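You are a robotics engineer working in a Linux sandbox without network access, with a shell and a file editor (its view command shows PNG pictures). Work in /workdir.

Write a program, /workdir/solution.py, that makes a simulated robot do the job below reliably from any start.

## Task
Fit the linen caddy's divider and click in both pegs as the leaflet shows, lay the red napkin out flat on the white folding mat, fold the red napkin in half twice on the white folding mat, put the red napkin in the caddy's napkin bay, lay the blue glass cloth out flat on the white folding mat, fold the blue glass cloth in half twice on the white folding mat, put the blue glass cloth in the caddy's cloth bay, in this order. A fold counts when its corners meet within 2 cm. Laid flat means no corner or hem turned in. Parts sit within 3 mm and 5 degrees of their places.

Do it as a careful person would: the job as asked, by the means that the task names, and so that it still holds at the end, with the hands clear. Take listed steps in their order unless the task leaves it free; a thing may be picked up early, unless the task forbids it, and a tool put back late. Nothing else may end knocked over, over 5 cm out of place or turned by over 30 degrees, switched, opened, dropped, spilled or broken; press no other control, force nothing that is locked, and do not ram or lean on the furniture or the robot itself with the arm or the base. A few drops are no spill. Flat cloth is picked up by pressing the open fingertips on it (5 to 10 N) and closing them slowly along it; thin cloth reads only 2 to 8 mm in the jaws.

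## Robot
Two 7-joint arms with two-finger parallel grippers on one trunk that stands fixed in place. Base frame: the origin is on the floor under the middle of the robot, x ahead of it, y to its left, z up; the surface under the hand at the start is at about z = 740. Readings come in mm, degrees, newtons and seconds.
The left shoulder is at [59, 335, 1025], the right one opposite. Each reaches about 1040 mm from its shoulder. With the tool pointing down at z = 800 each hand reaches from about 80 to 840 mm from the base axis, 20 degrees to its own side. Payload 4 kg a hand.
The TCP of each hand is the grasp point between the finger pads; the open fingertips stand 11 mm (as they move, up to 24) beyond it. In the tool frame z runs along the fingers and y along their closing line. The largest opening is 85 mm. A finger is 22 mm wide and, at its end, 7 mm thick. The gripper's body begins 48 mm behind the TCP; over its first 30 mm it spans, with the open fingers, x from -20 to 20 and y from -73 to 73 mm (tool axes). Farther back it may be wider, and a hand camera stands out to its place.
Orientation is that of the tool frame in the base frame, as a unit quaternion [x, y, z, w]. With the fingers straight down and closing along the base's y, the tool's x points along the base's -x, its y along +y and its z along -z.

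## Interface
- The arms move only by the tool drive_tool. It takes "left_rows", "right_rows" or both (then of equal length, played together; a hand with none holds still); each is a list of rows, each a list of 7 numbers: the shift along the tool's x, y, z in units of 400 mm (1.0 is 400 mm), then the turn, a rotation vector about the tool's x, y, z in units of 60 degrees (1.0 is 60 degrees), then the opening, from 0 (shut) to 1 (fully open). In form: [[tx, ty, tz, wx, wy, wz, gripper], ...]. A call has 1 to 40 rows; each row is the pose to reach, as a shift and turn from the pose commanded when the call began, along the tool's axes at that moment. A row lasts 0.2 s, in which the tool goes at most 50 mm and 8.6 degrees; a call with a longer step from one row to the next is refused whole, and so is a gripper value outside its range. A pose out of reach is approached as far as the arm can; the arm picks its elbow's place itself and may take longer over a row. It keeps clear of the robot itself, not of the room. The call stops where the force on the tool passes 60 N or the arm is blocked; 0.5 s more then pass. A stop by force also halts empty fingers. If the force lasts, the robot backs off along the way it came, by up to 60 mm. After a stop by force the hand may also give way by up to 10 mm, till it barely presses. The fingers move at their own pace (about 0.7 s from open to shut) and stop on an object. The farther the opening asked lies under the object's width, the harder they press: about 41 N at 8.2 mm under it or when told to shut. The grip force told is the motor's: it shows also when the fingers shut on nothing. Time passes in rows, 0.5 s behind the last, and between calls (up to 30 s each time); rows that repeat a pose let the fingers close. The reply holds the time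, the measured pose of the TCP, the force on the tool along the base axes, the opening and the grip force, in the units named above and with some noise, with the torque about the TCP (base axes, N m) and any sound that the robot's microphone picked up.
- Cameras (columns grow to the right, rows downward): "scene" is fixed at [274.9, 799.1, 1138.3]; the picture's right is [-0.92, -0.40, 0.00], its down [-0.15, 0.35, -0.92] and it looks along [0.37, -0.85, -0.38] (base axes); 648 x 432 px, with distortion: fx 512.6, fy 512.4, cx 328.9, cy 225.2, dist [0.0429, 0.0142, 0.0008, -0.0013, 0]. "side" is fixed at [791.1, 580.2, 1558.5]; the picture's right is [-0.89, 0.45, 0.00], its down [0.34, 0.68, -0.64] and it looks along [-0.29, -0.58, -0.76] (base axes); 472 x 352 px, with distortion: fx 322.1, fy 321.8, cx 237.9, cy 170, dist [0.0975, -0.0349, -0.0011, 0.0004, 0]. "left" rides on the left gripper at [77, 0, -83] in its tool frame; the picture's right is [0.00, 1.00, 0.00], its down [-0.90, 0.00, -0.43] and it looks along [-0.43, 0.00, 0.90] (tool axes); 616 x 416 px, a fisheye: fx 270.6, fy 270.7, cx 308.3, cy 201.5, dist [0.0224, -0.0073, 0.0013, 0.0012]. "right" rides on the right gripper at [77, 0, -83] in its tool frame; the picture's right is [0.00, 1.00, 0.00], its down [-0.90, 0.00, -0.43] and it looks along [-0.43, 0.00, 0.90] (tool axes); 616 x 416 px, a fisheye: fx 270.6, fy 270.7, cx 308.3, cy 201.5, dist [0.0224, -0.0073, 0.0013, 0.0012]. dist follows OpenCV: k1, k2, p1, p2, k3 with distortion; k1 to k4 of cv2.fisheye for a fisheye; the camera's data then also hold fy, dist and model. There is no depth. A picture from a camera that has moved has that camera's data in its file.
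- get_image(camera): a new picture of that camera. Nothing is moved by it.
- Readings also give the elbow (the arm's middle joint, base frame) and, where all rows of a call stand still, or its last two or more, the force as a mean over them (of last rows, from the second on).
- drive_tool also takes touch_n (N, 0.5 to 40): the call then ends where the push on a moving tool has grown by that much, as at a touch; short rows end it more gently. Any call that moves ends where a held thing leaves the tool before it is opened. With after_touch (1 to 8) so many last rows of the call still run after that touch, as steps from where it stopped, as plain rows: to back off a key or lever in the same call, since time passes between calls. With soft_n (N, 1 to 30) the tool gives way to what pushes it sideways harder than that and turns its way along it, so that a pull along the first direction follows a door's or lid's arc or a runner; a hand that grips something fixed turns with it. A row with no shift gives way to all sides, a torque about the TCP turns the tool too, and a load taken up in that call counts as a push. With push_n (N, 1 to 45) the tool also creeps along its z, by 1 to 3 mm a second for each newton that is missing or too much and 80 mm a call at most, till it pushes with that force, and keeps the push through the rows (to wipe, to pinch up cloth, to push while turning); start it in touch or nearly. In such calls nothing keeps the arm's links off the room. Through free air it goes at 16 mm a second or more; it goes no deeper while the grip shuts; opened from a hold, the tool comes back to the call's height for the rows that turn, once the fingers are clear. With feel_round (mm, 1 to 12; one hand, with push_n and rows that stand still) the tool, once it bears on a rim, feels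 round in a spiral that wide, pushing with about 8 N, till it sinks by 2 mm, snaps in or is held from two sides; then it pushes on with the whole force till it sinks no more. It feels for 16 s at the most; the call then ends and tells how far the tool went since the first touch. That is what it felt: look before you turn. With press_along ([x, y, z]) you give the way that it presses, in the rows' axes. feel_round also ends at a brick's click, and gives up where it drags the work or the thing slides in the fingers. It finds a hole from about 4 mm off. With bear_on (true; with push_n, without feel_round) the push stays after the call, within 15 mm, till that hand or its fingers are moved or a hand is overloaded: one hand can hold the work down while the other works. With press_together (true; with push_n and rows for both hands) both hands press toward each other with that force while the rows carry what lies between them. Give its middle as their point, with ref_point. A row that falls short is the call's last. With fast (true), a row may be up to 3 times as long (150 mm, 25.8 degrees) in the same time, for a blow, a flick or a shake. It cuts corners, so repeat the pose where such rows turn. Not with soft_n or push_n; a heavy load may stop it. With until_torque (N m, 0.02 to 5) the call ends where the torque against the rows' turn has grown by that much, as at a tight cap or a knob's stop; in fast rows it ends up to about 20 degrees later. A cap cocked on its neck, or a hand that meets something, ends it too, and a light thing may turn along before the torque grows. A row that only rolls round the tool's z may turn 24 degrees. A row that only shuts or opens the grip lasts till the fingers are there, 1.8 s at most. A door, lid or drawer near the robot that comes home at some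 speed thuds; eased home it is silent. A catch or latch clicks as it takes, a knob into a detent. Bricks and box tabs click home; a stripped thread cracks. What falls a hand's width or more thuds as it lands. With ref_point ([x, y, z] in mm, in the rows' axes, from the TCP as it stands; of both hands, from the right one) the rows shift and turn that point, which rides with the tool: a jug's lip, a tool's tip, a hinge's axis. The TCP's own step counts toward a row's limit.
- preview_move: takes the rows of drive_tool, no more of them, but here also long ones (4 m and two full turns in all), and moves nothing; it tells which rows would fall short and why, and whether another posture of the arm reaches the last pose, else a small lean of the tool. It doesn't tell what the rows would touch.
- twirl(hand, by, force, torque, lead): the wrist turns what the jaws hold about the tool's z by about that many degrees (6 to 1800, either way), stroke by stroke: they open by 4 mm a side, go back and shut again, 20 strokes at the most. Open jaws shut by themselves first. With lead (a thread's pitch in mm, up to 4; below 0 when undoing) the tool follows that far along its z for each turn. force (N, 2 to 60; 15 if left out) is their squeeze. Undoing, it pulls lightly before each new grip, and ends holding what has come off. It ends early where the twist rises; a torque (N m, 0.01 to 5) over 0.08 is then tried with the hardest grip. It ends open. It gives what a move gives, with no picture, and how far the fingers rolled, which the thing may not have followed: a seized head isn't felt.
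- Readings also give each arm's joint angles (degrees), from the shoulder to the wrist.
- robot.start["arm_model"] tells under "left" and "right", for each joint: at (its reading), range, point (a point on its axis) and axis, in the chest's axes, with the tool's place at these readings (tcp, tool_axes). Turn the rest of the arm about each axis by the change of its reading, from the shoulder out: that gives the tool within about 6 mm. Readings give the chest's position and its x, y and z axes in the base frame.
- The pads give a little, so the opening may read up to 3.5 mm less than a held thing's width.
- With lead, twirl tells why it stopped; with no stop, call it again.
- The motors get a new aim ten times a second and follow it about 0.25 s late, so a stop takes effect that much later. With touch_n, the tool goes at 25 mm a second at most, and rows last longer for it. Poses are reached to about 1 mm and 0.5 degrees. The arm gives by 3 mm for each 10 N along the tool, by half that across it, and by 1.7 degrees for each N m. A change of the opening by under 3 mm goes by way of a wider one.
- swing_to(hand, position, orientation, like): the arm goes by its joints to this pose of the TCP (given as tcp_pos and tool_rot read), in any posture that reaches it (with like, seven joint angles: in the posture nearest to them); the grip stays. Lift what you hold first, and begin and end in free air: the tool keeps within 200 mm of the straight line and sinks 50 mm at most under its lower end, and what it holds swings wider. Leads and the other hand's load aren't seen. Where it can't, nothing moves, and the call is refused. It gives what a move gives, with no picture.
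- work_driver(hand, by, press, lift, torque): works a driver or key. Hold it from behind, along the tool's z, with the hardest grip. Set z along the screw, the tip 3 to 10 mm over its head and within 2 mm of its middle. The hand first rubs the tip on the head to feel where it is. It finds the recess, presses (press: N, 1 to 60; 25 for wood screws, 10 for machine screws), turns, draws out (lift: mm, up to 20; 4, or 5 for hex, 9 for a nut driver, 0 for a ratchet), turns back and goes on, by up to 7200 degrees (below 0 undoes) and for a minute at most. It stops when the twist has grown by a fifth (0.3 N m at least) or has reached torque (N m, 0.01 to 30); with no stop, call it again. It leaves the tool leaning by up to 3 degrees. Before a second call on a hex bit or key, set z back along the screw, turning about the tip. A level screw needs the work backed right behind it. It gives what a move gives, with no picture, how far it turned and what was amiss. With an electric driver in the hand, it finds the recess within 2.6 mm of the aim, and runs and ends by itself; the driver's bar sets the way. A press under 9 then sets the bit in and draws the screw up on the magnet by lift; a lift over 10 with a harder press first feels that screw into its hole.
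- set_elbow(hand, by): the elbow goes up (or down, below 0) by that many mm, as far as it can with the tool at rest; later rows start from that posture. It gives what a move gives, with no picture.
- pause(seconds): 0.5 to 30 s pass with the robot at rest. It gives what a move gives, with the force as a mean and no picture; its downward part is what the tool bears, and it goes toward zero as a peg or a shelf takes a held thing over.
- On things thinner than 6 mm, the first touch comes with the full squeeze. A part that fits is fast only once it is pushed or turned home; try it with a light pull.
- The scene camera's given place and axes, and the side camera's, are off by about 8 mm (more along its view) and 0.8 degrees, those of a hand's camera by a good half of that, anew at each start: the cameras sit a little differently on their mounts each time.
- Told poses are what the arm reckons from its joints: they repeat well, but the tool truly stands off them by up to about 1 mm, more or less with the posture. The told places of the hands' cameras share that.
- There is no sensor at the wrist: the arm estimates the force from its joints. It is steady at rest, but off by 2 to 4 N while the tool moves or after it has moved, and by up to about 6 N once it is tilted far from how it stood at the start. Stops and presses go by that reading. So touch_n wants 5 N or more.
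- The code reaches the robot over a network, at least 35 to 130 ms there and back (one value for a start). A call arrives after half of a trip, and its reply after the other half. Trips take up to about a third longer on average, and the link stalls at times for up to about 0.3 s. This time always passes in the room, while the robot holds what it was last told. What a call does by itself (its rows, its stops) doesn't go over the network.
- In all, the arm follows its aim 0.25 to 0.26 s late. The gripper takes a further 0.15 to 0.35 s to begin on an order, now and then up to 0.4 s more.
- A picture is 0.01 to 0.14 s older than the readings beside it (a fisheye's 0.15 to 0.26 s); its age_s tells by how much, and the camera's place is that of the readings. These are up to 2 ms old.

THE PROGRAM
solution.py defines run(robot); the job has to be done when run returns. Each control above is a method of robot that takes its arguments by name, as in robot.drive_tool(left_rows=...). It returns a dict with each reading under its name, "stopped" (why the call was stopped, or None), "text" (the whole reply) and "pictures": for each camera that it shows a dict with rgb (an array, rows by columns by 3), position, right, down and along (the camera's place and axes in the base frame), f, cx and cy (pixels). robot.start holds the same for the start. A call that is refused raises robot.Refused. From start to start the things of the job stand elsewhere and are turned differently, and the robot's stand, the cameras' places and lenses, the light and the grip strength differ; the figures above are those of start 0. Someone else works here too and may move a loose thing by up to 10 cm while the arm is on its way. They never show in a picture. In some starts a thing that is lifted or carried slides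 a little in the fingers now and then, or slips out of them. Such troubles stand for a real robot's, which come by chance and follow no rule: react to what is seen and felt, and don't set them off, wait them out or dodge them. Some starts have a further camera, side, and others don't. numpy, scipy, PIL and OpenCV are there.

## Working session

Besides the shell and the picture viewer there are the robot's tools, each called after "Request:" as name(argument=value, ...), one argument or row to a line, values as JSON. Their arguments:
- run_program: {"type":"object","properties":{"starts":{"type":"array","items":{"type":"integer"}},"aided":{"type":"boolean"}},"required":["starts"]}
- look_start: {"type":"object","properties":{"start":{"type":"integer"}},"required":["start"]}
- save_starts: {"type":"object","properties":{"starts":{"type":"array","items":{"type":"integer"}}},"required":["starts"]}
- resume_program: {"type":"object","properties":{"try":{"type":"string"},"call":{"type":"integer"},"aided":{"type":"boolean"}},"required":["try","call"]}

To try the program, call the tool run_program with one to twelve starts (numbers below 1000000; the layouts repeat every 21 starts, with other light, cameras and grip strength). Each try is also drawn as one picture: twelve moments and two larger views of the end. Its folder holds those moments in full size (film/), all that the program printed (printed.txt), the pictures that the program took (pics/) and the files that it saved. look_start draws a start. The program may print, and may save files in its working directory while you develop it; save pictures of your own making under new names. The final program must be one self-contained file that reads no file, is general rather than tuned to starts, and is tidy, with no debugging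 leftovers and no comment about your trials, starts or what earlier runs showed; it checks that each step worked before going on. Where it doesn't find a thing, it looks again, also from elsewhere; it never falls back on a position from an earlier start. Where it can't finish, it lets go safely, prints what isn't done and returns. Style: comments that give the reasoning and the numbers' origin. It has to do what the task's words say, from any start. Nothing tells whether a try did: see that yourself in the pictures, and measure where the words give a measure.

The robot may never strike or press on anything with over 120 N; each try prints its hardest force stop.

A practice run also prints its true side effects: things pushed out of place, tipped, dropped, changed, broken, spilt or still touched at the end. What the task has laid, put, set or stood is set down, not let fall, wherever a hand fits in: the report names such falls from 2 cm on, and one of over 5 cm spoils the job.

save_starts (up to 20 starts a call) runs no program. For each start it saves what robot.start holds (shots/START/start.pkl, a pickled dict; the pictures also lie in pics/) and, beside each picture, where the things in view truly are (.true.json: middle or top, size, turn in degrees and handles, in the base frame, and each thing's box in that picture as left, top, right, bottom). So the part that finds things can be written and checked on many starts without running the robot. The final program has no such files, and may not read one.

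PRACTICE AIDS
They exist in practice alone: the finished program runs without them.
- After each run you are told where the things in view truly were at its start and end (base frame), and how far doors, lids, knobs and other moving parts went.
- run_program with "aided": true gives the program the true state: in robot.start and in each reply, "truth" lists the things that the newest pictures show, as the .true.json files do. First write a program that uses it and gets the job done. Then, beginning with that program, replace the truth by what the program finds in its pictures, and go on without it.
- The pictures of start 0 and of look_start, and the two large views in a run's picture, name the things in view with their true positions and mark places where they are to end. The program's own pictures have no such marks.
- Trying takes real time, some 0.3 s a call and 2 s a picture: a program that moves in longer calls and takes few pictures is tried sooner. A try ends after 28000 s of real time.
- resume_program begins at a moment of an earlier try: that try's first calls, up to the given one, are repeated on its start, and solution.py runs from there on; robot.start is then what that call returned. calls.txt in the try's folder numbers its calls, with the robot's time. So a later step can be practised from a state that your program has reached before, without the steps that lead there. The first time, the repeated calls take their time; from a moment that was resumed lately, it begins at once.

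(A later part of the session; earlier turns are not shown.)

View /workdir/view/a.png

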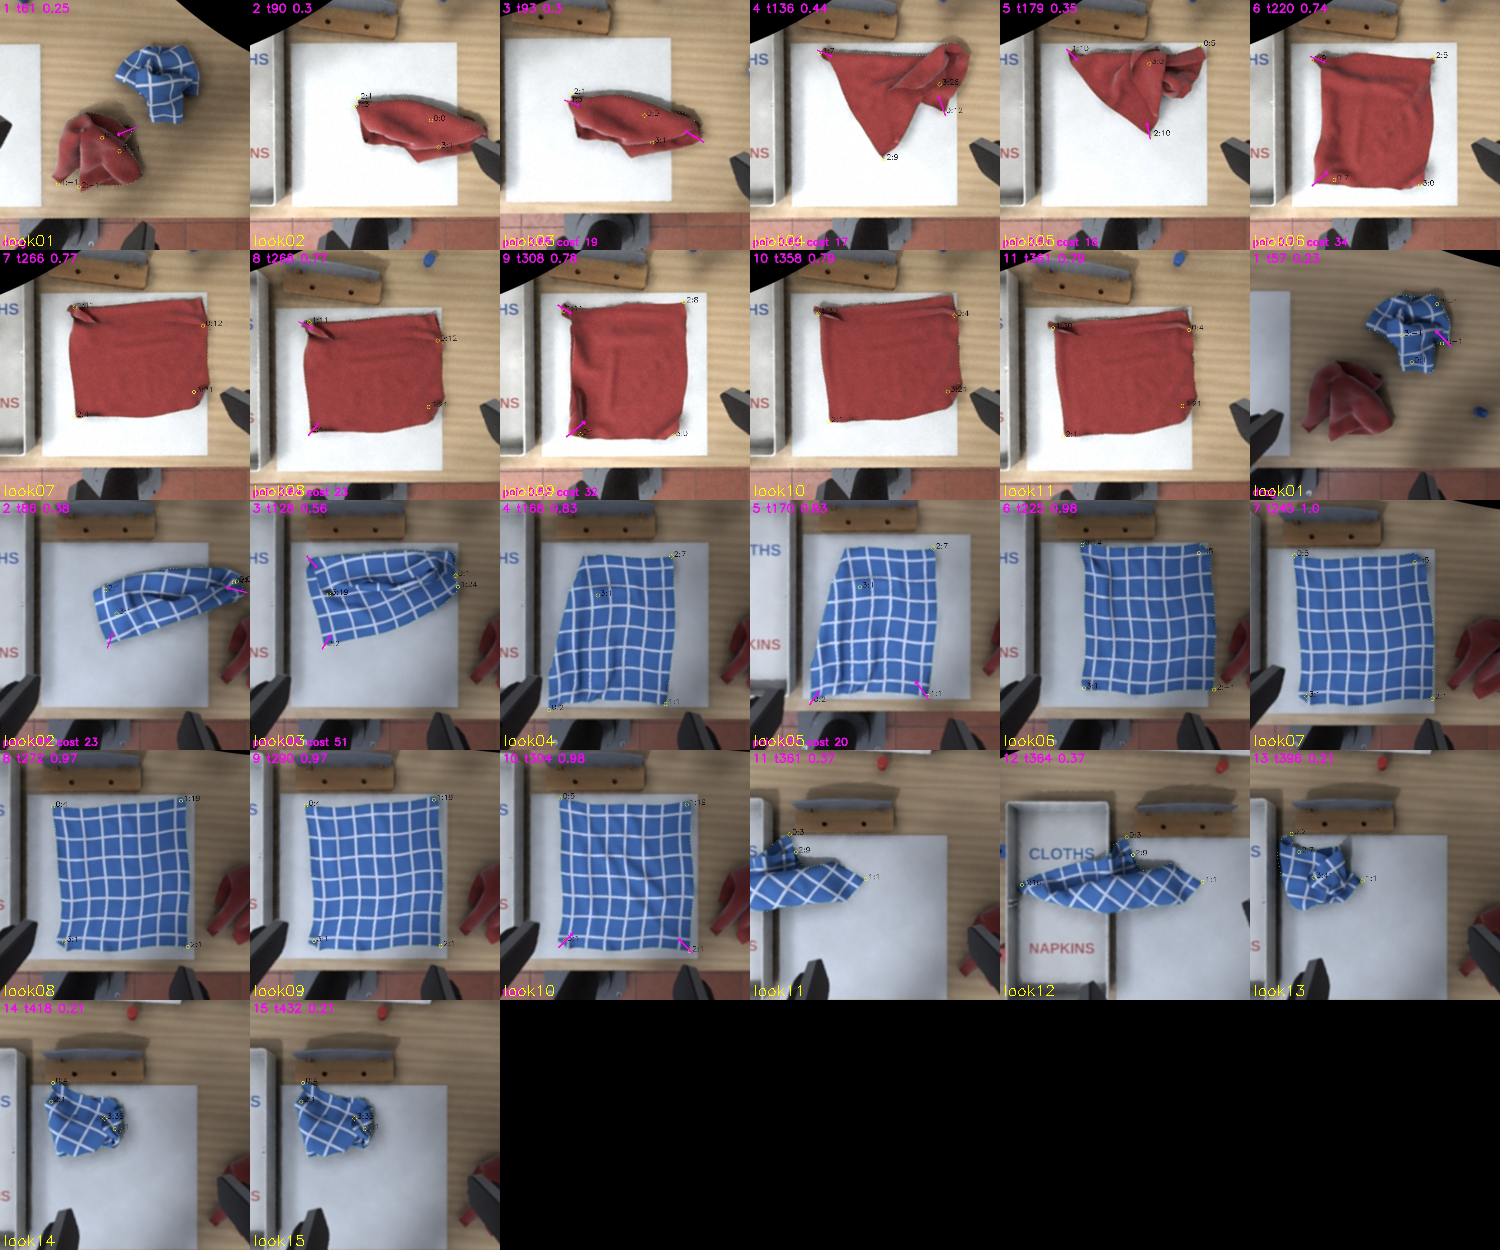

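```bash
cd /workdir; for d in runs/074*; do if grep -q "stow options" $d/log.txt; then echo == $d; grep "^TWICE" $d/log.txt | tail -1 | cut -c1-200; sed -n '/stow options/,$p' $d/log.txt | grep -v "CHECKPOINT\|LOOK\|^   q \|ways\|share\|elbow" | cut -c1-220; fi; done; cat dev/devhead.py
```

```text
== runs/074_start2793
TWICE t=390 sides [139, 156, 139, 161] SPREAD xy 24 3d 25 L2-4 [[0, 6], [7, 10], [-2, -12]] z [1, 2, 9, 16] top 21
  stow options [2, 75] aside -6
 MOVE stow [50] [('c3', 132, -52, 'z16')]
  pinched [('l', 'W50', 'lean0', 8.4)]  l:c3[-50, 86, -11]
   hanging t413 SPREAD 3d 52 L2-4 [[26, 12], [33, 17], [45, -2]] z [48, 56, 50, 74]
   down t417 SPREAD 3d 24 L2-4 [[2, 1], [13, -2], [-6, -15]] z [3, 5, 12, 19]
   free t420 SPREAD 3d 24 L2-4 [[2, 0], [13, -2], [-6, -15]] z [3, 5, 12, 19]
  TRUTH  t=422 [[63, 238, 12], [61, 249, 5], [61, 251, 3], [76, 257, 19]] open 0.26 top 29 d [13, 2, 22, 24, 15, 22]
STOWED t=422 sides [161, 127, 158, 120] SPREAD xy 23 3d 24 L2-4 [[0, -2], [2, -13], [15, 6]] z [3, 5, 12, 19] top 29 in bay [-81. -67.] [84. 95.]
== runs/074_start2838
TWICE t=391 sides [142, 162, 142, 153] SPREAD xy 17 3d 17 L2-4 [[-10, 8], [7, 8], [-7, -2]] z [1, 6, 7, 10] top 26
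  stow options [3, 70] aside 7
 MOVE stow [50] [('c1', 147, 48, 'z10')]
  pinched [('l', 'W50', 'lean0', 3.6)]  l:c1[49, 99, -18]
   hanging t419 SPREAD 3d 51 L2-4 [[-15, -24], [-21, -26], [-17, -30]] z [28, 56, 42, 65]
   down t424 SPREAD 3d 34 L2-4 [[23, -14], [7, -12], [28, -18]] z [3, 8, 8, 9]
   free t426 SPREAD 3d 36 L2-4 [[24, -14], [8, -12], [30, -19]] z [3, 8, 8, 9]
  TRUTH  t=429 [[205, 217, 8], [212, 239, 9], [193, 209, 3], [207, 233, 8]] open 0.27 top 31 d [23, 36, 28, 16, 15, 7]
STOWED t=429 sides [141, 159, 146, 171] SPREAD xy 36 3d 36 L2-4 [[14, 24], [12, 8], [19, 30]] z [3, 8, 8, 9] top 31 in bay [-76. -77.] [74. 94.]
== runs/074_start2860
TWICE t=405 sides [146, 144, 150, 152] SPREAD xy 10 3d 12 L2-4 [[3, -5], [4, 3], [7, -7]] z [1, 1, 5, 8] top 21
  stow options [31, 74] aside 9
 MOVE stow [50] [('c3', 140, 64, 'z1')]
  pinched [('l', 'W50', 'lean-3', 2.7)]  l:c3[67, 90, -19]
   hanging t434 SPREAD 3d 27 L2-4 [[-3, 6], [-14, 9], [-21, 3]] z [40, 44, 45, 56]
   down t439 SPREAD 3d 16 L2-4 [[2, 5], [0, 14], [10, 7]] z [3, 4, 8, 13]
   free t441 SPREAD 3d 15 L2-4 [[2, 5], [0, 14], [9, 7]] z [3, 4, 7, 13]
travel: an arm is wound up
  TRUTH  t=457 [[29, 250, 13], [22, 241, 7], [31, 243, 4], [36, 241, 3]] open 0.26 top 26 d [12, 9, 5, 15, 11, 14]
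STOWED t=457 sides [148, 166, 147, 143] SPREAD xy 14 3d 15 L2-4 [[-5, 2], [-14, 0], [-7, 9]] z [3, 4, 7, 13] top 26 in bay [-78. -75.] [92. 94.]
== runs/074_start2974
TWICE t=339 sides [156, 141, 157, 141] SPREAD xy 23 3d 23 L2-4 [[10, 3], [-4, 1], [-11, -7]] z [1, 5, 4, 8] top 27
  stow options [3, 23] aside 9
 MOVE stow [50] [('c2', 145, 52, 'z8')]
  pinched [('l', 'W50', 'lean0', 9.9)]  l:c2[55, 99, -19]
   hanging t360 SPREAD 3d 73 L2-4 [[27, 22], [19, 35], [23, 40]] z [21, 31, 62, 77]
   down t365 SPREAD 3d 56 L2-4 [[-6, 16], [-37, 29], [-47, 31]] z [3, 7, 3, 5]
   free t367 SPREAD 3d 56 L2-4 [[-6, 16], [-37, 29], [-47, 31]] z [3, 7, 3, 5]
  TRUTH  t=370 [[211, 211, 7], [195, 205, 3], [226, 252, 5], [224, 242, 3]] open 0.29 top 23 d [17, 56, 10, 33, 43, 47]
STOWED t=370 sides [140, 153, 157, 184] SPREAD xy 56 3d 56 L2-4 [[16, 6], [29, 37], [31, 47]] z [3, 7, 3, 5] top 23 in bay [-68. -86.] [90. 92.]
== runs/074_start2998
TWICE t=458 sides [152, 149, 146, 148] SPREAD xy 18 3d 21 L2-4 [[-7, 3], [-4, -3], [-18, 4]] z [1, 1, 5, 12] top 26
  stow options [4, 40] aside -6
 MOVE stow [50] [('c3', 136, -69, 'z12')]
  pinched [('l', 'W50', 'lean0', 2.7)]  l:c3[-65, 93, -15]
   hanging t479 SPREAD 3d 55 L2-4 [[22, 3], [34, -5], [36, 6]] z [21, 37, 36, 62]
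   down t484 SPREAD 3d 36 L2-4 [[-16, -2], [-13, -13], [-35, -1]] z [3, 7, 9, 13]
   free t486 SPREAD 3d 36 L2-4 [[-16, -2], [-13, -13], [-35, -1]] z [3, 7, 9, 13]
  TRUTH  t=491 [[-130, 215, 3], [-128, 231, 7], [-117, 228, 9], [-129, 250, 13]] open 0.26 top 25 d [16, 11, 25, 36, 19, 19]
STOWED t=491 sides [165, 152, 145, 147] SPREAD xy 35 3d 36 L2-4 [[2, 16], [13, 13], [1, 35]] z [3, 7, 9, 13] top 25 in bay [-72. -72.] [80. 92.]

# ---- dev helpers
import time, os, sys, json, pickle
np.set_printoptions(precision=1, suppress=True, linewidth=200)
def show(b,h,tag=''):
    s=b.state; print(tag,h,'t',s['time_s'],'p',s[h+'_tcp_pos'],'F',s[h+'_contact_force'],'o',s[h+'_opening'],'gf',s[h+'_grasp_force'],'q',np.round(s[h+'_joint angles']).astype(int).tolist(), ('STOP '+s['stopped'][:90]) if s['stopped'] else '')
def truth(b,name):
    for t in b.state.get('truth',[]):
        if t['name']==name: return t
def T(b,N,tag=''):
    t=truth(b,N); print(tag,'t=%.1f'%b.state['time_s'],t and (np.array(t['own_corners']).astype(int).tolist(),t['lies_open'],t['top_z']))
def loadpic(f):
    c={k:(np.array(v) if isinstance(v,list) else v) for k,v in json.load(open(f.replace('.png','.json'))).items()}
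    c['rgb']=cv2.imread(f)[...,::-1].copy(); return c
def ortho(c,x0,x1,y0,y1,z,res=1.0):
    xs=np.arange(x1,x0,-res); ys=np.arange(y1,y0,-res); X,Y=np.meshgrid(xs,ys,indexing='ij')
    uv=project(c,np.stack([X,Y,np.full_like(X,z)],-1)).astype(np.float32)
    return cv2.remap(c['rgb'],uv[...,0],uv[...,1],cv2.INTER_CUBIC)
_logf=None
def log(*a):
    global _logf
    if _logf is None: _logf=open('log.txt','w')
    _logf.write(' '.join(str(x) for x in a)+'\n'); _logf.flush()
_print=print
print=log
def tool_of(c):
    F=camera_axes(c); M=np.array([[0,1,0],[-.9,0,-.43],[-.43,0,.9]]).T; M/=np.linalg.norm(M,axis=0); R=F@np.linalg.inv(M); return c['position']-R@[77,0,-83],R
def loadhand(f,err=None,g=85):
    c=loadpic(f); p,R=tool_of(c)
    if err is not None: c=remounted(c,err)
    c['free']=free_pixels(c,p,R,g); return c
_mounts={}
def tool_at(c,s,h):
    if (s,h) not in _mounts:
        st=pickle.load(open('/workdir/shots/%d/start.pkl'%s,'rb')); c0=st['pictures'][h]; R=Rotation.from_quat(st[h+'_tool_rot']).as_matrix()
        _mounts[s,h]=(R.T@(np.array(c0['position'])-st[h+'_tcp_pos']),R.T@camera_axes(c0),st[h+'_opening'])
    t,M,g=_mounts[s,h]; R=Rotation.from_matrix(camera_axes(c)@np.linalg.inv(M)).as_matrix(); return c['position']-R@t,R,g
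def probe(bench,what,tag=''):
    b=bench.bot
    if 'truth' not in b.state: return
    n={'red':'red marker peg','blue':'blue marker peg','divider':'caddy divider'}[what]
    b.picture('scene'); t=truth(b,n); c=truth(b,'linen caddy')
    print('   TRUTH',tag,what,t and (t['centre'],t['yaw'],t['tilt']),'caddy',c and (c['centre'][:2],c['yaw']))
def log(*a,end='\n'):
    global _logf
    if _logf is None: _logf=open('log.txt','w')
    _logf.write(' '.join(str(x) for x in a)+end); _logf.flush()
print=log
_NAMES={'red':'red napkin','blue':'blue glass cloth'}
_n=[0]; _last={}
def cloth_truth(bench):
    t=truth(bench.bot,_NAMES[bench.colour]) if 'truth' in bench.bot.state else None
    return t
def spreads(c):
    d=lambda i,j:int(np.linalg.norm(c[i]-c[j]))
    return [d(0,1),d(1,2),d(2,3),d(3,0),d(0,2),d(1,3)]
def cloth_probe(bench,tag):
    t=cloth_truth(bench)
    if t:
        c=np.array(t['own_corners']); print('  TRUTH',tag,'t=%.0f'%bench.bot.state['time_s'],(c-at(bench.mat,742)).astype(int).tolist(),'open',t['lies_open'],'top',int(t['top_z'])-742,'d',spreads(c))
def sketch(bench,colour,cam,outline,target):
    _n[0]+=1; bench.colour=colour
    v=TopView(cam,target,260,744,1.0); im=np.ascontiguousarray(v.rgb[::-1,::-1,::-1])
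    px=lambda p:(int(round(519-(p[1]-v.origin[1]))),int(round(519-(p[0]-v.origin[0]))))
    t=cloth_truth(bench)
    if outline is not None:
        for p in outline.rim[::3]: cv2.circle(im,px(p),0,(0,255,0),-1)
    if t:
        for k,p in enumerate(t['own_corners']): cv2.circle(im,px(p),4,(0,255,255),1); cv2.putText(im,'%d:%d'%(k,p[2]-742),(px(p)[0]+5,px(p)[1]),0,0.5,(0,0,0),1)
    cv2.putText(im,'%d t%.0f %s'%(_n[0],bench.bot.state['time_s'],t and t['lies_open']),(5,25),0,0.8,(255,0,255),2)
    _last.update(im=im,px=px,name='look%02d.jpg'%_n[0]); cv2.imwrite(_last['name'],im)
    pickle.dump(dict(colour=colour,rim=outline and outline.rim,truth=t,mat=bench.mat,cam={k:x for k,x in cam.items() if k not in ('red','blue','white','grey','light')},tint=bench.eyes.tint[cam['hand']],target=target),open('look%02d.pkl'%_n[0],'wb'))
    print('LOOK',_n[0],colour,outline and 'area %.2f box %s whole %s'%(outline.area/CLOTH_SIDES[colour].prod(),length(outline.box-np.roll(outline.box,1,0))[:2],outline.whole)); cloth_probe(bench,'')
def mark(bench,tag,grips,odds):
    t=cloth_truth(bench); near=[]
    for g in grips:
        cv2.arrowedLine(_last['im'],_last['px'](g.edge-g.outside*g.inward),_last['px'](g.edge+(g.width-g.outside)*g.inward),(255,0,255),2)
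        if t: d=length((np.array(t['own_corners'])-g.edge)[:,:2]); o=np.array(t['own_corners'])[d.argmin()]-g.edge; near.append(('c%d'%d.argmin(),int(o@g.inward),int(o@np.cross(UP,g.inward)),'z%d'%(o[2]+g.edge[2]-742)))
    cv2.putText(_last['im'],tag,(5,510),0,0.7,(255,0,255),2); cv2.imwrite(_last['name'],_last['im'])
    print(' MOVE',tag,np.round(odds,2).tolist(),near)
def checkpoint(bench,tag):
    api=bench.bot.api; ov=bench.overview; al=bench.eyes.album; st=bench.bot.state
    bench.bot.api=None; bench.overview=[]; bench.eyes.album={h:[None]*8 for h in HANDS}; bench.bot.state={k:v for k,v in st.items() if k!='pictures'}
    d={k:v for k,v in bench.__dict__.items() if k not in ('bot','eyes','caddy')}
    pickle.dump(dict(empty=bench.bot.empty,bench=d,caddy=bench.caddy.__dict__,error=bench.eyes.error,tint=bench.eyes.tint,arm_model=st['arm_model']),open('bench.pkl','wb'))
    bench.bot.api=api; bench.overview=ov; bench.eyes.album=al; bench.bot.state=st
    print('CHECKPOINT',tag,'t',st['time_s'],'real %.0f'%(time.time()-_t0),'cpu %.0f'%time.process_time())
_t0=time.time()
def restored(robot,folder):
    d=pickle.load(open('/workdir/runs/%s/bench.pkl'%folder,'rb')); robot.start.setdefault('arm_model',d['arm_model']); robot.start.setdefault('pictures',{})
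    bench=Bench(robot); bench.__dict__.update(d['bench']); bench.caddy=Caddy.__new__(Caddy); bench.caddy.__dict__.update(d['caddy'])
    bench.bot.empty=d.get('empty',bench.bot.empty); bench.eyes.error,bench.eyes.tint=d['error'],d['tint']; bench.eyes.album={h:[None]*8 for h in HANDS}
    return bench
def own(bench): return np.array(cloth_truth(bench)['own_corners'])
def joints(bench,tag=''): print('   q',tag,{h[0]:np.round(bench.bot.state[h+'_joint angles']).astype(int).tolist() for h in HANDS})
def in_jaws(bench,hands):
    t=cloth_truth(bench); out=''
    if t:
        for h in hands:
            d=(np.array(t['own_corners'])-bench.bot.tips(h))@bench.bot.axes(h); o=np.argsort(length(d))
            for k in [o[0]]+[j for j in o[1:] if length(d[j])<45]: out+=' %s:c%d%s'%(h[0],k,(d[k]*[1,1,-1]).round().astype(int).tolist())
    return out
def START():
    import re
    m=re.search(r'start(\d+)',os.getcwd()); return int(m.group(1)) if m else -1
P=dict(short=2,drag_x=-30,until=260,tipW=32,wider=9,press=12,stow='spine',spineW=46,iron=1.5,ironF=8,beyond=True,first=(50,38,2.2),second=[(50,42,4)],level1=8,level2=12,fsmooth=True)
def defects(bench,corners,gaps):
    t=cloth_truth(bench)
    if t is None or corners is None: return
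    out=''
    for k,c in enumerate(np.array(t['own_corners'])):
        j=length((corners-c)[:,:2]).argmin(); u=unit(corners.mean(0)-corners[j]); d=c-corners[j]; m=corners[j]-bench.mat
        out+=' c%d%s%s(in %.0f side %.0f z %.0f gap %.0f)'%(k,'NF'[int(m[0]>0)],'RL'[int(m[1]>0)],d@u,d@np.cross(UP,u),c[2]-742,gaps[j])
    print('  DEFECTS',out,'d',spreads(np.array(t['own_corners']))[:4],'open',t['lies_open'])
def jaw_pictures(bench,hands,tag):
    if 'truth' not in bench.bot.state: return
    for h in hands:
        cam=bench.eyes.look(h); _n.append(0); b=bench.bot
        d=(own(bench)-b.tips(h))@b.axes(h)*[1,1,-1]
        pickle.dump(dict(cam={k:x for k,x in cam.items() if k not in ('red','blue','white','grey','light')},tint=bench.eyes.tint[h],colour=bench.colour,d=d,o=b.opening(h),tag=tag),open('jaw%02d.pkl'%len(_n),'wb'))
def close_up(bench,point,tag):
    if 'truth' not in bench.bot.state: return
    h='left' if point[1]>bench.mat[1] else 'right'
    try:
        bench.alone(h); cam=bench.eyes.view(h,point,190)
    except Setback: return
    pickle.dump(dict(cam={k:x for k,x in cam.items() if k not in ('red','blue','white','grey','light')},tint=bench.eyes.tint[h],colour=bench.colour,corners=own(bench),point=point),open('close_%s.pkl'%tag,'wb'))
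ROUNDS=14
MASKS=[]
def report(bench,tag,outline):
    t=cloth_truth(bench); c,g=outline.corners(); out='%s t=%.0f sides %s'%(tag,bench.bot.state['time_s'],length(c-np.roll(c,1,0)).round().astype(int).tolist())
    if t:
        T=np.array(t['own_corners']); D=length((T[:,None]-T)[...,:2]); Z=(T[:,2]-742).astype(int).tolist()
        if tag=='ONCE':
            pr=min(([(0,1),(3,2)],[(0,3),(1,2)]),key=lambda pr:sum(D[p] for p in pr)); out+=' ERR %s'%[(p,(T[p[1]]-T[p[0]]).round().astype(int).tolist()) for p in pr]
        else: out+=' SPREAD xy %.0f 3d %.0f %s'%(D.max(),length(T[:,None]-T).max(),(T-T.mean(0))[:,:2].round().astype(int).tolist())
        out+=' z %s top %d'%(Z,t['top_z']-742)
    if tag=='STOWED': L=bench.caddy.local(outline.rim)-bench.caddy.local(bench.caddy.bay(bench.colour)); out+=' in bay %s %s'%(L.min(0)[:2].round(),L.max(0)[:2].round())
    print(out); checkpoint(bench,tag)
P.update(short=2,first=(20,40,2.2),second=[(20,41,3.6),(22,42,3.6)],level1=5,level2=9,stow='hem',stowW=42,stowalong=22,stowdrop=4.5)
_L={}
def layers(bench,grips,way):
    """note which corners a fold moves"""
    t=cloth_truth(bench)
    if not t: return
    c=own(bench); order=np.argsort(c@way)
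    if t['lies_open']>0.7:
        _L.clear(); _L['first']=way; _L['pairs']={}
        for h,g in grips.items():
            top=min(order[:2],key=lambda k:length(c[k]-g.edge)); side=np.cross(UP,way); side=side*np.sign(side@(c[top]-c.mean(0)))
            _L['pairs'][h]=(top,max(order[2:],key=lambda k:c[k]@side),side)
    elif 'pairs' in _L:
        _L['second']=way; a,b=sorted(_L['pairs'].values(),key=lambda p:-p[2]@way); _L['stack']=[a[1],a[0],b[0],b[1]]
def report(bench,tag,outline):
    t=cloth_truth(bench); c,g=outline.corners(); out='%s t=%.0f sides %s'%(tag,bench.bot.state['time_s'],length(c-np.roll(c,1,0)).round().astype(int).tolist())
    if t and 'pairs' in _L:
        T=np.array(t['own_corners']); D=length((T[:,None]-T)[...,:2]); Z=(T[:,2]-742).astype(int)
        if tag=='ONCE':
            for h,(a,b,side) in sorted(_L['pairs'].items()): d=T[a]-T[b]; out+=' %s(ahead %.0f in %.0f z %d/%d)'%(h[0],d@_L['first'],-d@side,Z[a],Z[b])
        elif 'stack' in _L:
            S=_L['stack']; out+=' SPREAD xy %.0f 3d %.0f'%(D.max(),length(T[:,None]-T).max())
            ax=np.array([_L['second'],_L['first']]) if tag=='TWICE' else np.eye(3)[:2]
            out+=' L2-4 %s z %s'%(((T[S[1:]]-T[S[0]])@ax.T).round().astype(int).tolist(),Z[S].tolist())
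        out+=' top %d'%(t['top_z']-742)
    if tag=='STOWED': L=bench.caddy.local(outline.rim)-bench.caddy.local(bench.caddy.bay(bench.colour)); out+=' in bay %s %s'%(L.min(0)[:2].round(),L.max(0)[:2].round())
    print(out); checkpoint(bench,tag)
def cs(bench, tag):
    if not cloth_truth(bench): return
    T = own(bench) - at(bench.mat, 742); print(' ', tag, 't%.0f' % bench.bot.state['time_s'], T.round().astype(int).tolist(), 'top', int(cloth_truth(bench)['top_z'] - 742), 'd', spreads(T), 'open', cloth_truth(bench)['lies_open'])
def snap(bench, tag, cams=('scene', 'side')):
    for c in cams:
        try: cv2.imwrite('snap%02d_%s_%s.png' % (len(_n), tag, c), bench.bot.picture(c)['rgb'][..., ::-1])
        except Exception as e: pass
    _n.append(0)
def own_or_none(bench): return own(bench) if cloth_truth(bench) else None
def moved(bench, before, shifts):
    if before is not None: print('   nudged', [s[:2].round().astype(int).tolist() for s in shifts], '->', (own(bench) - before).round().astype(int).tolist())
def felt(bench, asked, heights):
    T = own_or_none(bench); out = ''
    for h, (point, inwards) in asked.items():
        out += ' | %s %.1f F%.0f' % (h[0], heights[h], bench.bot.force(h)[2])
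        if T is not None and len(inwards): out += ' %s' % [int(min((point - c) @ n for n in inwards)) for c in T if length((c - point)[:2]) < 90]
    print('   felt', out)
P.update(nudgeF=5)
ROUNDS=30
P.update(first=(20,40,10,2.2),second=[(22,41,7,3.3),(18,42,8,3.6)],stand1=23,stand2=17,level1=6,level2=9,press=12,press2=15,trial=1,peels=1,closed=1,until=330)
P.update(cap=500)
def caddy_probe(bench):
    c=truth(bench.bot,'linen caddy')
    if c:
        print('   caddy seen', (bench.caddy.middle+0*bench.caddy.y)[:2].round(1), '%.1f'%bearing(bench.caddy.x), 'true', c['centre'][:2], c['yaw'], bench.pegged)
DROPS=[]
def dev_drop(bench,hand,what):
    for d in DROPS:
        if d[0]==what:
            DROPS.remove(d); b=bench.bot; print('DEV DROP',d)
            b.move(hand,b.place(hand)+np.array(d[1],float), turn(UP,d[2])@b.axes(hand)); b.drive({hand:[(b.place(hand)+[k*8,0,k*3],b.axes(hand),40) for k in range(5)]}); b.pause(1)
            raise Setback('it slid from the fingers')
def own_or_none(bench): return own(bench) if getattr(bench,'colour',None) and cloth_truth(bench) else None

def dev_drop(bench,hand,what):
    for d in DROPS:
        if d[0]==what:
            DROPS.remove(d); b=bench.bot; print('DEV DROP',d)
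            p=b.place(hand)+np.array(d[1],float); R=b.arm[hand].eased([p],turn([0,1,0],d[3] if len(d)>3 else 0)@turn(UP,d[2])@b.axes(hand))
            b.move(hand,p,R); b.drive({hand:[(b.place(hand)+[-k*8,0,k*3],b.axes(hand),40) for k in range(5)]}); b.pause(1)
            raise Setback('it slid from the fingers')
def stack(bench, tag):
    t=cloth_truth(bench)
    if not t or 'pairs' not in _L: return
    T=np.array(t['own_corners']); Z=(T[:,2]-742).astype(int); out='   %s t%.0f'%(tag,bench.bot.state['time_s'])
    if 'stack' not in _L:
        for h,(a,b,side) in sorted(_L['pairs'].items()): d=T[a]-T[b]; out+=' %s(ahead %.0f in %.0f z %d/%d)'%(h[0],d@_L['first'],-d@side,Z[a],Z[b])
    else:
        S=_L['stack']; ax=np.array([_L['second'],_L['first']])
        out+=' SPREAD 3d %.0f L2-4 %s z %s'%(length(T[:,None]-T).max(),((T[S[1:]]-T[S[0]])@ax.T).round().astype(int).tolist(),Z[S].tolist())
    print(out)
def close_up(bench,point,tag):
    if 'truth' not in bench.bot.state: return
    h='left' if point[1]>bench.mat[1]+50 else 'right'
    try:
        bench.alone(h); cam=bench.eyes.view(h,at(point,744),150)
    except Setback: return
    pickle.dump(dict(cam={k:x for k,x in cam.items() if k not in ('red','blue','white','grey','light')},tint=bench.eyes.tint[h],colour=bench.colour,corners=own(bench),point=point,L=dict(_L)),open('close_%s%d.pkl'%(tag,bench.bot.state['time_s']),'wb'))
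P.update(first=((32,32),(17,17),4),second=((32,40),(16,30),0),give=8,pitch=20,level1=5,level2=8,prefer=30,aligns=2,closeups=True,press2=12)
P.update(first=((32,32),(17,17),(3,3)),second=((32,40),(17,30),(-4,0)),aligns=3,drawF=5,stowW=38,closeups=False)
def layers(bench,grips,way):
    """note which corners a fold moves"""
    t=cloth_truth(bench)
    if not t: return
    c=own(bench); order=np.argsort(c@way)
    if t['lies_open']>0.7:
        _L.clear(); _L['first']=way; _L['pairs']={}
        for h,g in grips.items():
            top=min(order[:2],key=lambda k:length(c[k]-g.edge)); side=np.cross(UP,way); side=side*np.sign(side@(c[top]-c.mean(0)))
            _L['pairs'][h]=(top,max(order[2:],key=lambda k:c[k]@side),side)
    elif 'pairs' in _L:
        _L['second']=way; a,b=sorted(_L['pairs'].values(),key=lambda p:-p[2]@way); _L['stack']=[a[1],a[0],b[0],b[1]]
```

```bash
cd /workdir; for d in runs/074*; do echo $d $(grep CHECKPOINT $d/log.txt | tail -1) $(stat -c %y $d/solution.py | cut -c12-19) $(stat -c %y $d/log.txt | cut -c12-19) $(tail -1 $d/calls.txt); done; cat src_v13/88_stow.py; for d in runs/073*; do if grep -q "stow options" $d/log.txt; then echo == $d; grep "^TWICE" $d/log.txt | tail -1 | cut -c1-200; sed -n '/stow options/,$p' $d/log.txt | grep -v "CHECKPOINT\|LOOK\|^   q \|ways\|share\|elbow" | cut -c1-220; fi; done
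```

```text
runs/074_start2793 CHECKPOINT STOWED t 422.0 real 849 cpu 29 09:23:33 09:37:43 197 422.1 s get_image
runs/074_start2815 CHECKPOINT once t 547.0 real 1012 cpu 38 09:24:27 09:41:28 258 556.6 s drive_tool
runs/074_start2838 CHECKPOINT STOWED t 428.8 real 880 cpu 34 09:23:37 09:38:18 210 428.9 s get_image
runs/074_start2860 CHECKPOINT STOWED t 456.6 real 973 cpu 31 09:23:33 09:39:48 220 456.7 s get_image
runs/074_start2882 CHECKPOINT once t 432.4 real 854 cpu 42 09:23:29 09:37:52 173 432.5 s get_image
runs/074_start2906 09:24:21 09:38:04 164 390.9 s get_image
runs/074_start2929 09:23:38 09:38:16 155 393.4 s get_image
runs/074_start2951 CHECKPOINT once t 335.3 real 706 cpu 33 09:24:31 09:36:34 163 352.9 s drive_tool
runs/074_start2974 CHECKPOINT STOWED t 369.8 real 727 cpu 33 09:24:32 09:36:41 175 369.9 s get_image
runs/074_start2998 CHECKPOINT STOWED t 490.8 real 1003 cpu 41 09:23:35 09:40:19 241 490.8 s get_image
runs/074_start3020 09:24:26 09:31:10 98 232.2 s drive_tool
runs/074_start3038 09:24:29 09:38:23 174 361.0 s get_image


# ---------------------------------------------------------------- into the bay

def stowing_course(bench, grip, end, way, hang):
    """Lift the folded cloth by its open corner, and draw it along `way` over the bay's walls so that it trails flat.

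    `end` is where the fingertips get to on the floor, and `hang` the cloth's length below them."""
    # Stations are told along the pinch's inward way, which points back from the way that the cloth goes.
    start, swing = at(anchor(grip), MAT_TOP), wrap(bearing(-way) - bearing(grip.inward))
    lifted, above = start + 0.55 * hang * grip.inward + (hang + 55) * UP, end - (hang + 70) * way + (hang + 55) * UP
    course = [Station([start + 75 * grip.inward + 120 * UP], grip.inward, -10, 0.29)]
    course += [Station([lifted + share * (above - lifted)], turn(UP, share * swing) @ grip.inward, -10, 0.29) for share in (0, 0.33, 0.67, 1)]
    return peeling_course(bench, grip) + course + [
        Station([end - back * way + rise * UP], -way, -10, firm, opening)
        for back, rise, firm, opening in ((hang + 35, hang + 25, 0.29, 0), (120, 150, 0.29, 0), (55, 85, 0.29, 0), (12, 40, 0.29, 0), (0, 9, 0.6, 16))]


def stow_options(bench, colour, outline, ways):
    """The ways to put a folded cloth in its bay, as (cost, grips, poses, the way of its open corner there)."""
    caddy, grip = bench.caddy, corner_grip(bench, outline, ways, P['stowW'])
    sides = np.ptp(outline.rim @ np.transpose(ways), axis=0)
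    options = []
    for hand, sign in itertools.product(HANDS, (1, -1)):
        way = unit(caddy.y + sign * caddy.x)
        reach = length(sides) / 2 - (grip.sweep - grip.outside)
        cost, poses = plan(bench, {hand: stowing_course(bench, grip, caddy.bay(colour) + reach * way, way, reach + length(sides) / 2)})
        # Coming from the caddy's end, the cloth isn't drawn over the divider.
        over_divider = way @ (caddy.bay(colour) - caddy.middle) > 0
        options.append((cost + 8 * over_divider + 0.05 * angle(way, -grip.inward), {hand: grip}, poses, way))
    return options


def stow(bench, colour, outline, ways):
    """Put the folded cloth in its bay. Held together, its corners can't drift apart on the way."""
    bot = bench.bot
    for _ in range(3):
        options = stow_options(bench, colour, outline, ways)
        print('  stow options', [round(o[0]) for o in options])  #DEV
        _, grips, poses, way = first_in_reach(bench, options, 250)
        (hand, grip), = grips.items()
        mark(bench, 'stow', [grip], [grip.sweep, bearing(way)])  #DEV
        if peel(bench, colour, hand, grip, poses):
            break
        turn_down(bench, [(corner_of(outline, ways), ways)], 4)
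        outline = see_cloth(bench, colour, outline.middle)
        report(bench, 'TWICE', outline)  #DEV
    else:
        raise Setback("the fingers don't catch every layer")
    bot.go({hand: poses[hand][2:7]}, step=28, rest=4)
    stack(bench, 'hanging'); print(in_jaws(bench, [hand])); snap(bench, 'hang', ('scene',))  #DEV
    bot.go({hand: poses[hand][7:]}, step=20, rest=2)
    stack(bench, 'down'); snap(bench, 'down', ('scene',))  #DEV
    release(bench, {hand: way}, wipe=6)
== runs/073_start2633
TWICE t=432 sides [147, 169, 141, 161] SPREAD xy 26 3d 30 L2-4 [[-3, 6], [12, 10], [18, 19]] z [1, 2, 1, 16] top 24
  stow options [37, 19, 136, 106]
 MOVE stow [44.0, 134.89] [('c0', -1, 0, 'z9')]
  pinched [('l', 'W44', 'lean0', 3.5)]  l:c3[-1, 2, 7] l:c2[-9, 6, -1] l:c0[-5, 0, 13] l:c1[-3, 29, -12]
  left behind? 0.49 of 45 [0 0 1 2 3 4 5 4 3]  l:c3[-1, 1, 7] l:c0[-4, -1, 13]
  smoothed -12 [('l', 'lean0', 'z-2.7', 71.5, [1.0, 4.0, 10.0])] 
  (left the tool, going on)
  TRUTH  t=432 [[-168, -145, 16], [-149, -127, 1], [-155, -124, 2], [-159, -139, 1]] open 0.29 top 24 d [30, 6, 15, 18, 28, 15]
TWICE t=432 sides [147, 169, 141, 161] SPREAD xy 26 3d 30 L2-4 [[-3, 6], [12, 10], [18, 19]] z [1, 2, 1, 16] top 24
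  stow options [40, 23, 173, 148]
 MOVE stow [44.0, 134.89] [('c0', -1, 1, 'z16')]
  pinched [('l', 'W44', 'lean0', 2.4)]  l:c3[1, 8, -2] l:c2[-9, 15, -6] l:c1[-1, 17, -11] l:c0[-4, 1, 22]
  left behind? 0.04 of 45 [0 0 0 0 0 0 0 0 2]  l:c3[1, 8, -2] l:c0[-4, 1, 22]
   hanging t459 SPREAD 3d 259 L2-4 [[50, 23], [86, 0], [93, 2]] z [36, 21, 253, 276]
 l:c3[1, 7, -2] l:c0[0, -1, 21]
   down t464 SPREAD 3d 207 L2-4 [[36, 37], [-45, 202], [-41, 195]] z [0, 8, 11, 33]
   free t468 SPREAD 3d 224 L2-4 [[36, 36], [-52, 209], [-59, 215]] z [0, 8, 4, 26]
  TRUTH  t=473 [[65, 365, 26], [280, 306, 0], [244, 270, 8], [71, 358, 4]] open 0.42 top 49 d [224, 51, 194, 23, 203, 215]
STOWED t=473 sides [138, 234, 168, 258] SPREAD xy 223 3d 224 L2-4 [[-36, -36], [-209, 52], [-215, 59]] z [0, 8, 4, 26] top 49 in bay [ -98. -131.] [146.  83.]
```

```bash
cd /workdir; cat src/70_outline.py; sed -n '/class Caddy/,/^def /p' src/40_find.py
```

```text
# ---------------------------------------------------------------- seeing cloth

CLOTH_SIDES = {'red': np.array([290.0, 290.0]), 'blue': np.array([263.0, 303.0])}  # as they lie when laid out
TAUT_SIDES = {'red': np.array([297.0, 297.0]), 'blue': np.array([275.0, 310.0])}  # and when drawn straight

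Vertex = collections.namedtuple('Vertex', 'index point inward angle')


class Outline:
    """A cloth's outline from above: points 2 mm apart, counter-clockwise."""

    def __init__(self, rim, whole):
        self.whole = whole
        flat = rim[:, :2].astype(np.float32)
        if cv2.contourArea(flat, oriented=True) < 0:
            rim = rim[::-1]
        run = np.r_[0, np.cumsum(length(np.diff(rim, axis=0, append=rim[:1])))]
        self.rim = np.stack([np.interp(np.arange(0, run[-1], 2), run[:-1], values, period=run[-1]) for values in rim.T], -1)
        self.area = cv2.contourArea(flat)
        box = cv2.boxPoints(cv2.minAreaRect(flat))
        self.box = np.insert(box if cv2.contourArea(box, oriented=True) > 0 else box[::-1], 2, rim[0, 2], axis=1).astype(float)
        self.middle = self.box.mean(0)

    def vertices(self):
        """The convex bends of the outline, judged over 24 mm each way."""
        before, after = (np.roll(self.rim, shift, 0) - self.rim for shift in (12, -12))
        angles = np.where(np.cross(after, before)[:, 2] > 0, angle(before, after), 180)
        return [Vertex(k, self.rim[k], unit(unit(before[k]) + unit(after[k])), angles[k])
                for k in np.flatnonzero((angles == ndimage.minimum_filter1d(angles, 21, mode='wrap')) & (angles < 150))]

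    def stretch(self, first, last):
        return np.roll(self.rim, -first, 0)[:(last - first) % len(self.rim) + 1]

    def waviness(self, first, last):
        """How far the outline between two of its points strays from the straight line."""
        part = self.stretch(first, last)
        return length(np.cross(part - part[0], unit(part[-1] - part[0]))).max()

    def corners(self):
        """The four corners of a flat cloth, and how far short of each it ends.

        A corner is where its two hems would meet. Hems bow by 10 mm, so each is followed only near
        the corner, yet beyond the 25 mm that a pinched tip spoils."""
        def meeting(one, other):
            lines = []
            for part in (one, other):
                dx, dy, x, y = cv2.fitLine(part[:, :2].astype(np.float32), cv2.DIST_HUBER, 2, 0.01, 0.01).ravel()
                lines.append((dy, -dx, dx * y - dy * x))
            meet = np.cross(*lines)
            return at(meet / (meet[2] + 1e-9), self.box[0, 2])

        found = []
        for corner in self.box:
            rim = np.roll(self.rim, -int(length(self.rim - corner).argmin()), 0)
            point = meeting(rim[14:48], rim[-48:-14])
            found.append(point if length(point - corner) < 45 and angle(rim[40] - rim[14], rim[-40] - rim[-14]) < 115 else corner)
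        return np.array(found), np.array([length(self.rim - corner).min() for corner in found])

    def nearest(self, point):
        return int(length(self.rim - point).argmin())


def outline_in(cam, colour, centre, allowed, z=MAT_TOP + 2):
    """The largest patch of a colour where `allowed` holds, or None if it is too small for a cloth."""
    view = TopView(cam, centre, 330, z)
    patch = ((np.nan_to_num(shown(cam, colour, view.grid)) > 0.5) & allowed(view.grid)).astype(np.uint8)
    # The glass cloth's white stripes are 6 mm wide.
    patch = cv2.morphologyEx(patch, cv2.MORPH_CLOSE, cv2.getStructuringElement(cv2.MORPH_ELLIPSE, (13, 13)))
    patch = cv2.morphologyEx(patch, cv2.MORPH_OPEN, np.ones((3, 3)))
    rim = max(cv2.findContours(patch, cv2.RETR_EXTERNAL, cv2.CHAIN_APPROX_NONE)[0], key=cv2.contourArea, default=None)
    if rim is None or cv2.contourArea(rim) < 4000:
        return None
    columns, rows = rim[:, 0].T
    whole = ndimage.binary_erosion(view.seen, iterations=4)[rows, columns].all()
    return Outline(ndimage.gaussian_filter1d(view.points(rim[:, 0]), 1.5, axis=0, mode='wrap'), whole)


def see_cloth(bench, colour, around):
    """The cloth's outline from straight above. It is sought around a point first, then all over the table."""
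    bot = bench.bot

    def on_table(points):
        # The floor tiles, which are red too, show beyond the table's edge, 25 mm before the mat.
        x, y, _ = np.moveaxis((points - bench.mat) @ bench.mat_axes, -1, 0)
        for p in MASKS: x = np.where(length((points - p)[..., :2]) < 22, 999, x)  #DEV
        return (x > -MAT_HALF[0] - 22) & (x < 330) & (bench.caddy.local(points)[..., 1] < 95)

    for target in [around] + [bench.on_mat(x, y) for x, y in ((0, -350), (0, 0), (30, 290), (50, -620))]:
        for height in (420, 470, 500):
            hand = 'right' if target[1] < 130 else 'left'
            other = HANDS[hand == 'left']
            bot.travel({hand: bot.viewing(hand, target, height), other: bot.parked(other)}, rest=2)
            cam = bench.eyes.look(hand)
            outline = outline_in(cam, colour, target, on_table)
            sketch(bench, colour, cam, outline, target)  #DEV
            if outline is None:
                break
            if outline.whole and length((outline.middle - target)[:2]) < 130:
                return outline
            target = outline.middle
        else:
            return outline
    raise Setback('the %s cloth is not to be seen' % colour)
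class Caddy:
    """The caddy's frame, from its red and blue socket. x runs from red to blue, y toward the sockets."""

    def __init__(self, red, blue):
        self.x = unit(at(blue - red, 0))
        self.y = np.cross(UP, self.x)
        self.middle = at((red + blue) / 2 - SOCKET_ASIDE * self.y, CADDY_FLOOR)

    def socket(self, colour):
        return at(self.middle + SOCKET_ASIDE * self.y + self.x * SOCKET_ALONG * (1 if colour == 'blue' else -1), CADDY_RIM)

    def bay(self, colour):
        """Napkins go beside the red socket and cloths beside the blue one, as the floor's lettering says."""
        return self.middle + self.x * BAY_ALONG * (1 if colour == 'blue' else -1)

    def local(self, points):
        return (np.asarray(points) - self.middle) @ np.array([self.x, self.y, UP]).T

    def shifted(self, shift):
        return Caddy(self.socket('red') + shift, self.socket('blue') + shift)

    def obstacles(self):
        corners = [self.middle + 194.5 * a * self.x + 97.5 * b * self.y for a, b in ((-1, -1), (1, -1), (1, 1), (-1, 1))]
        return [(corners[k - 1], corners[k], 2, CADDY_RIM) for k in range(4)] + [
            (self.middle - 94 * self.y, self.middle + 94 * self.y, 3, CADDY_FLOOR + 50)] + [
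            (self.socket(colour), self.socket(colour), 15, CADDY_RIM + 20) for colour in ('red', 'blue')]


def find_caddy(pictures, centre, half, pegged=()):
```

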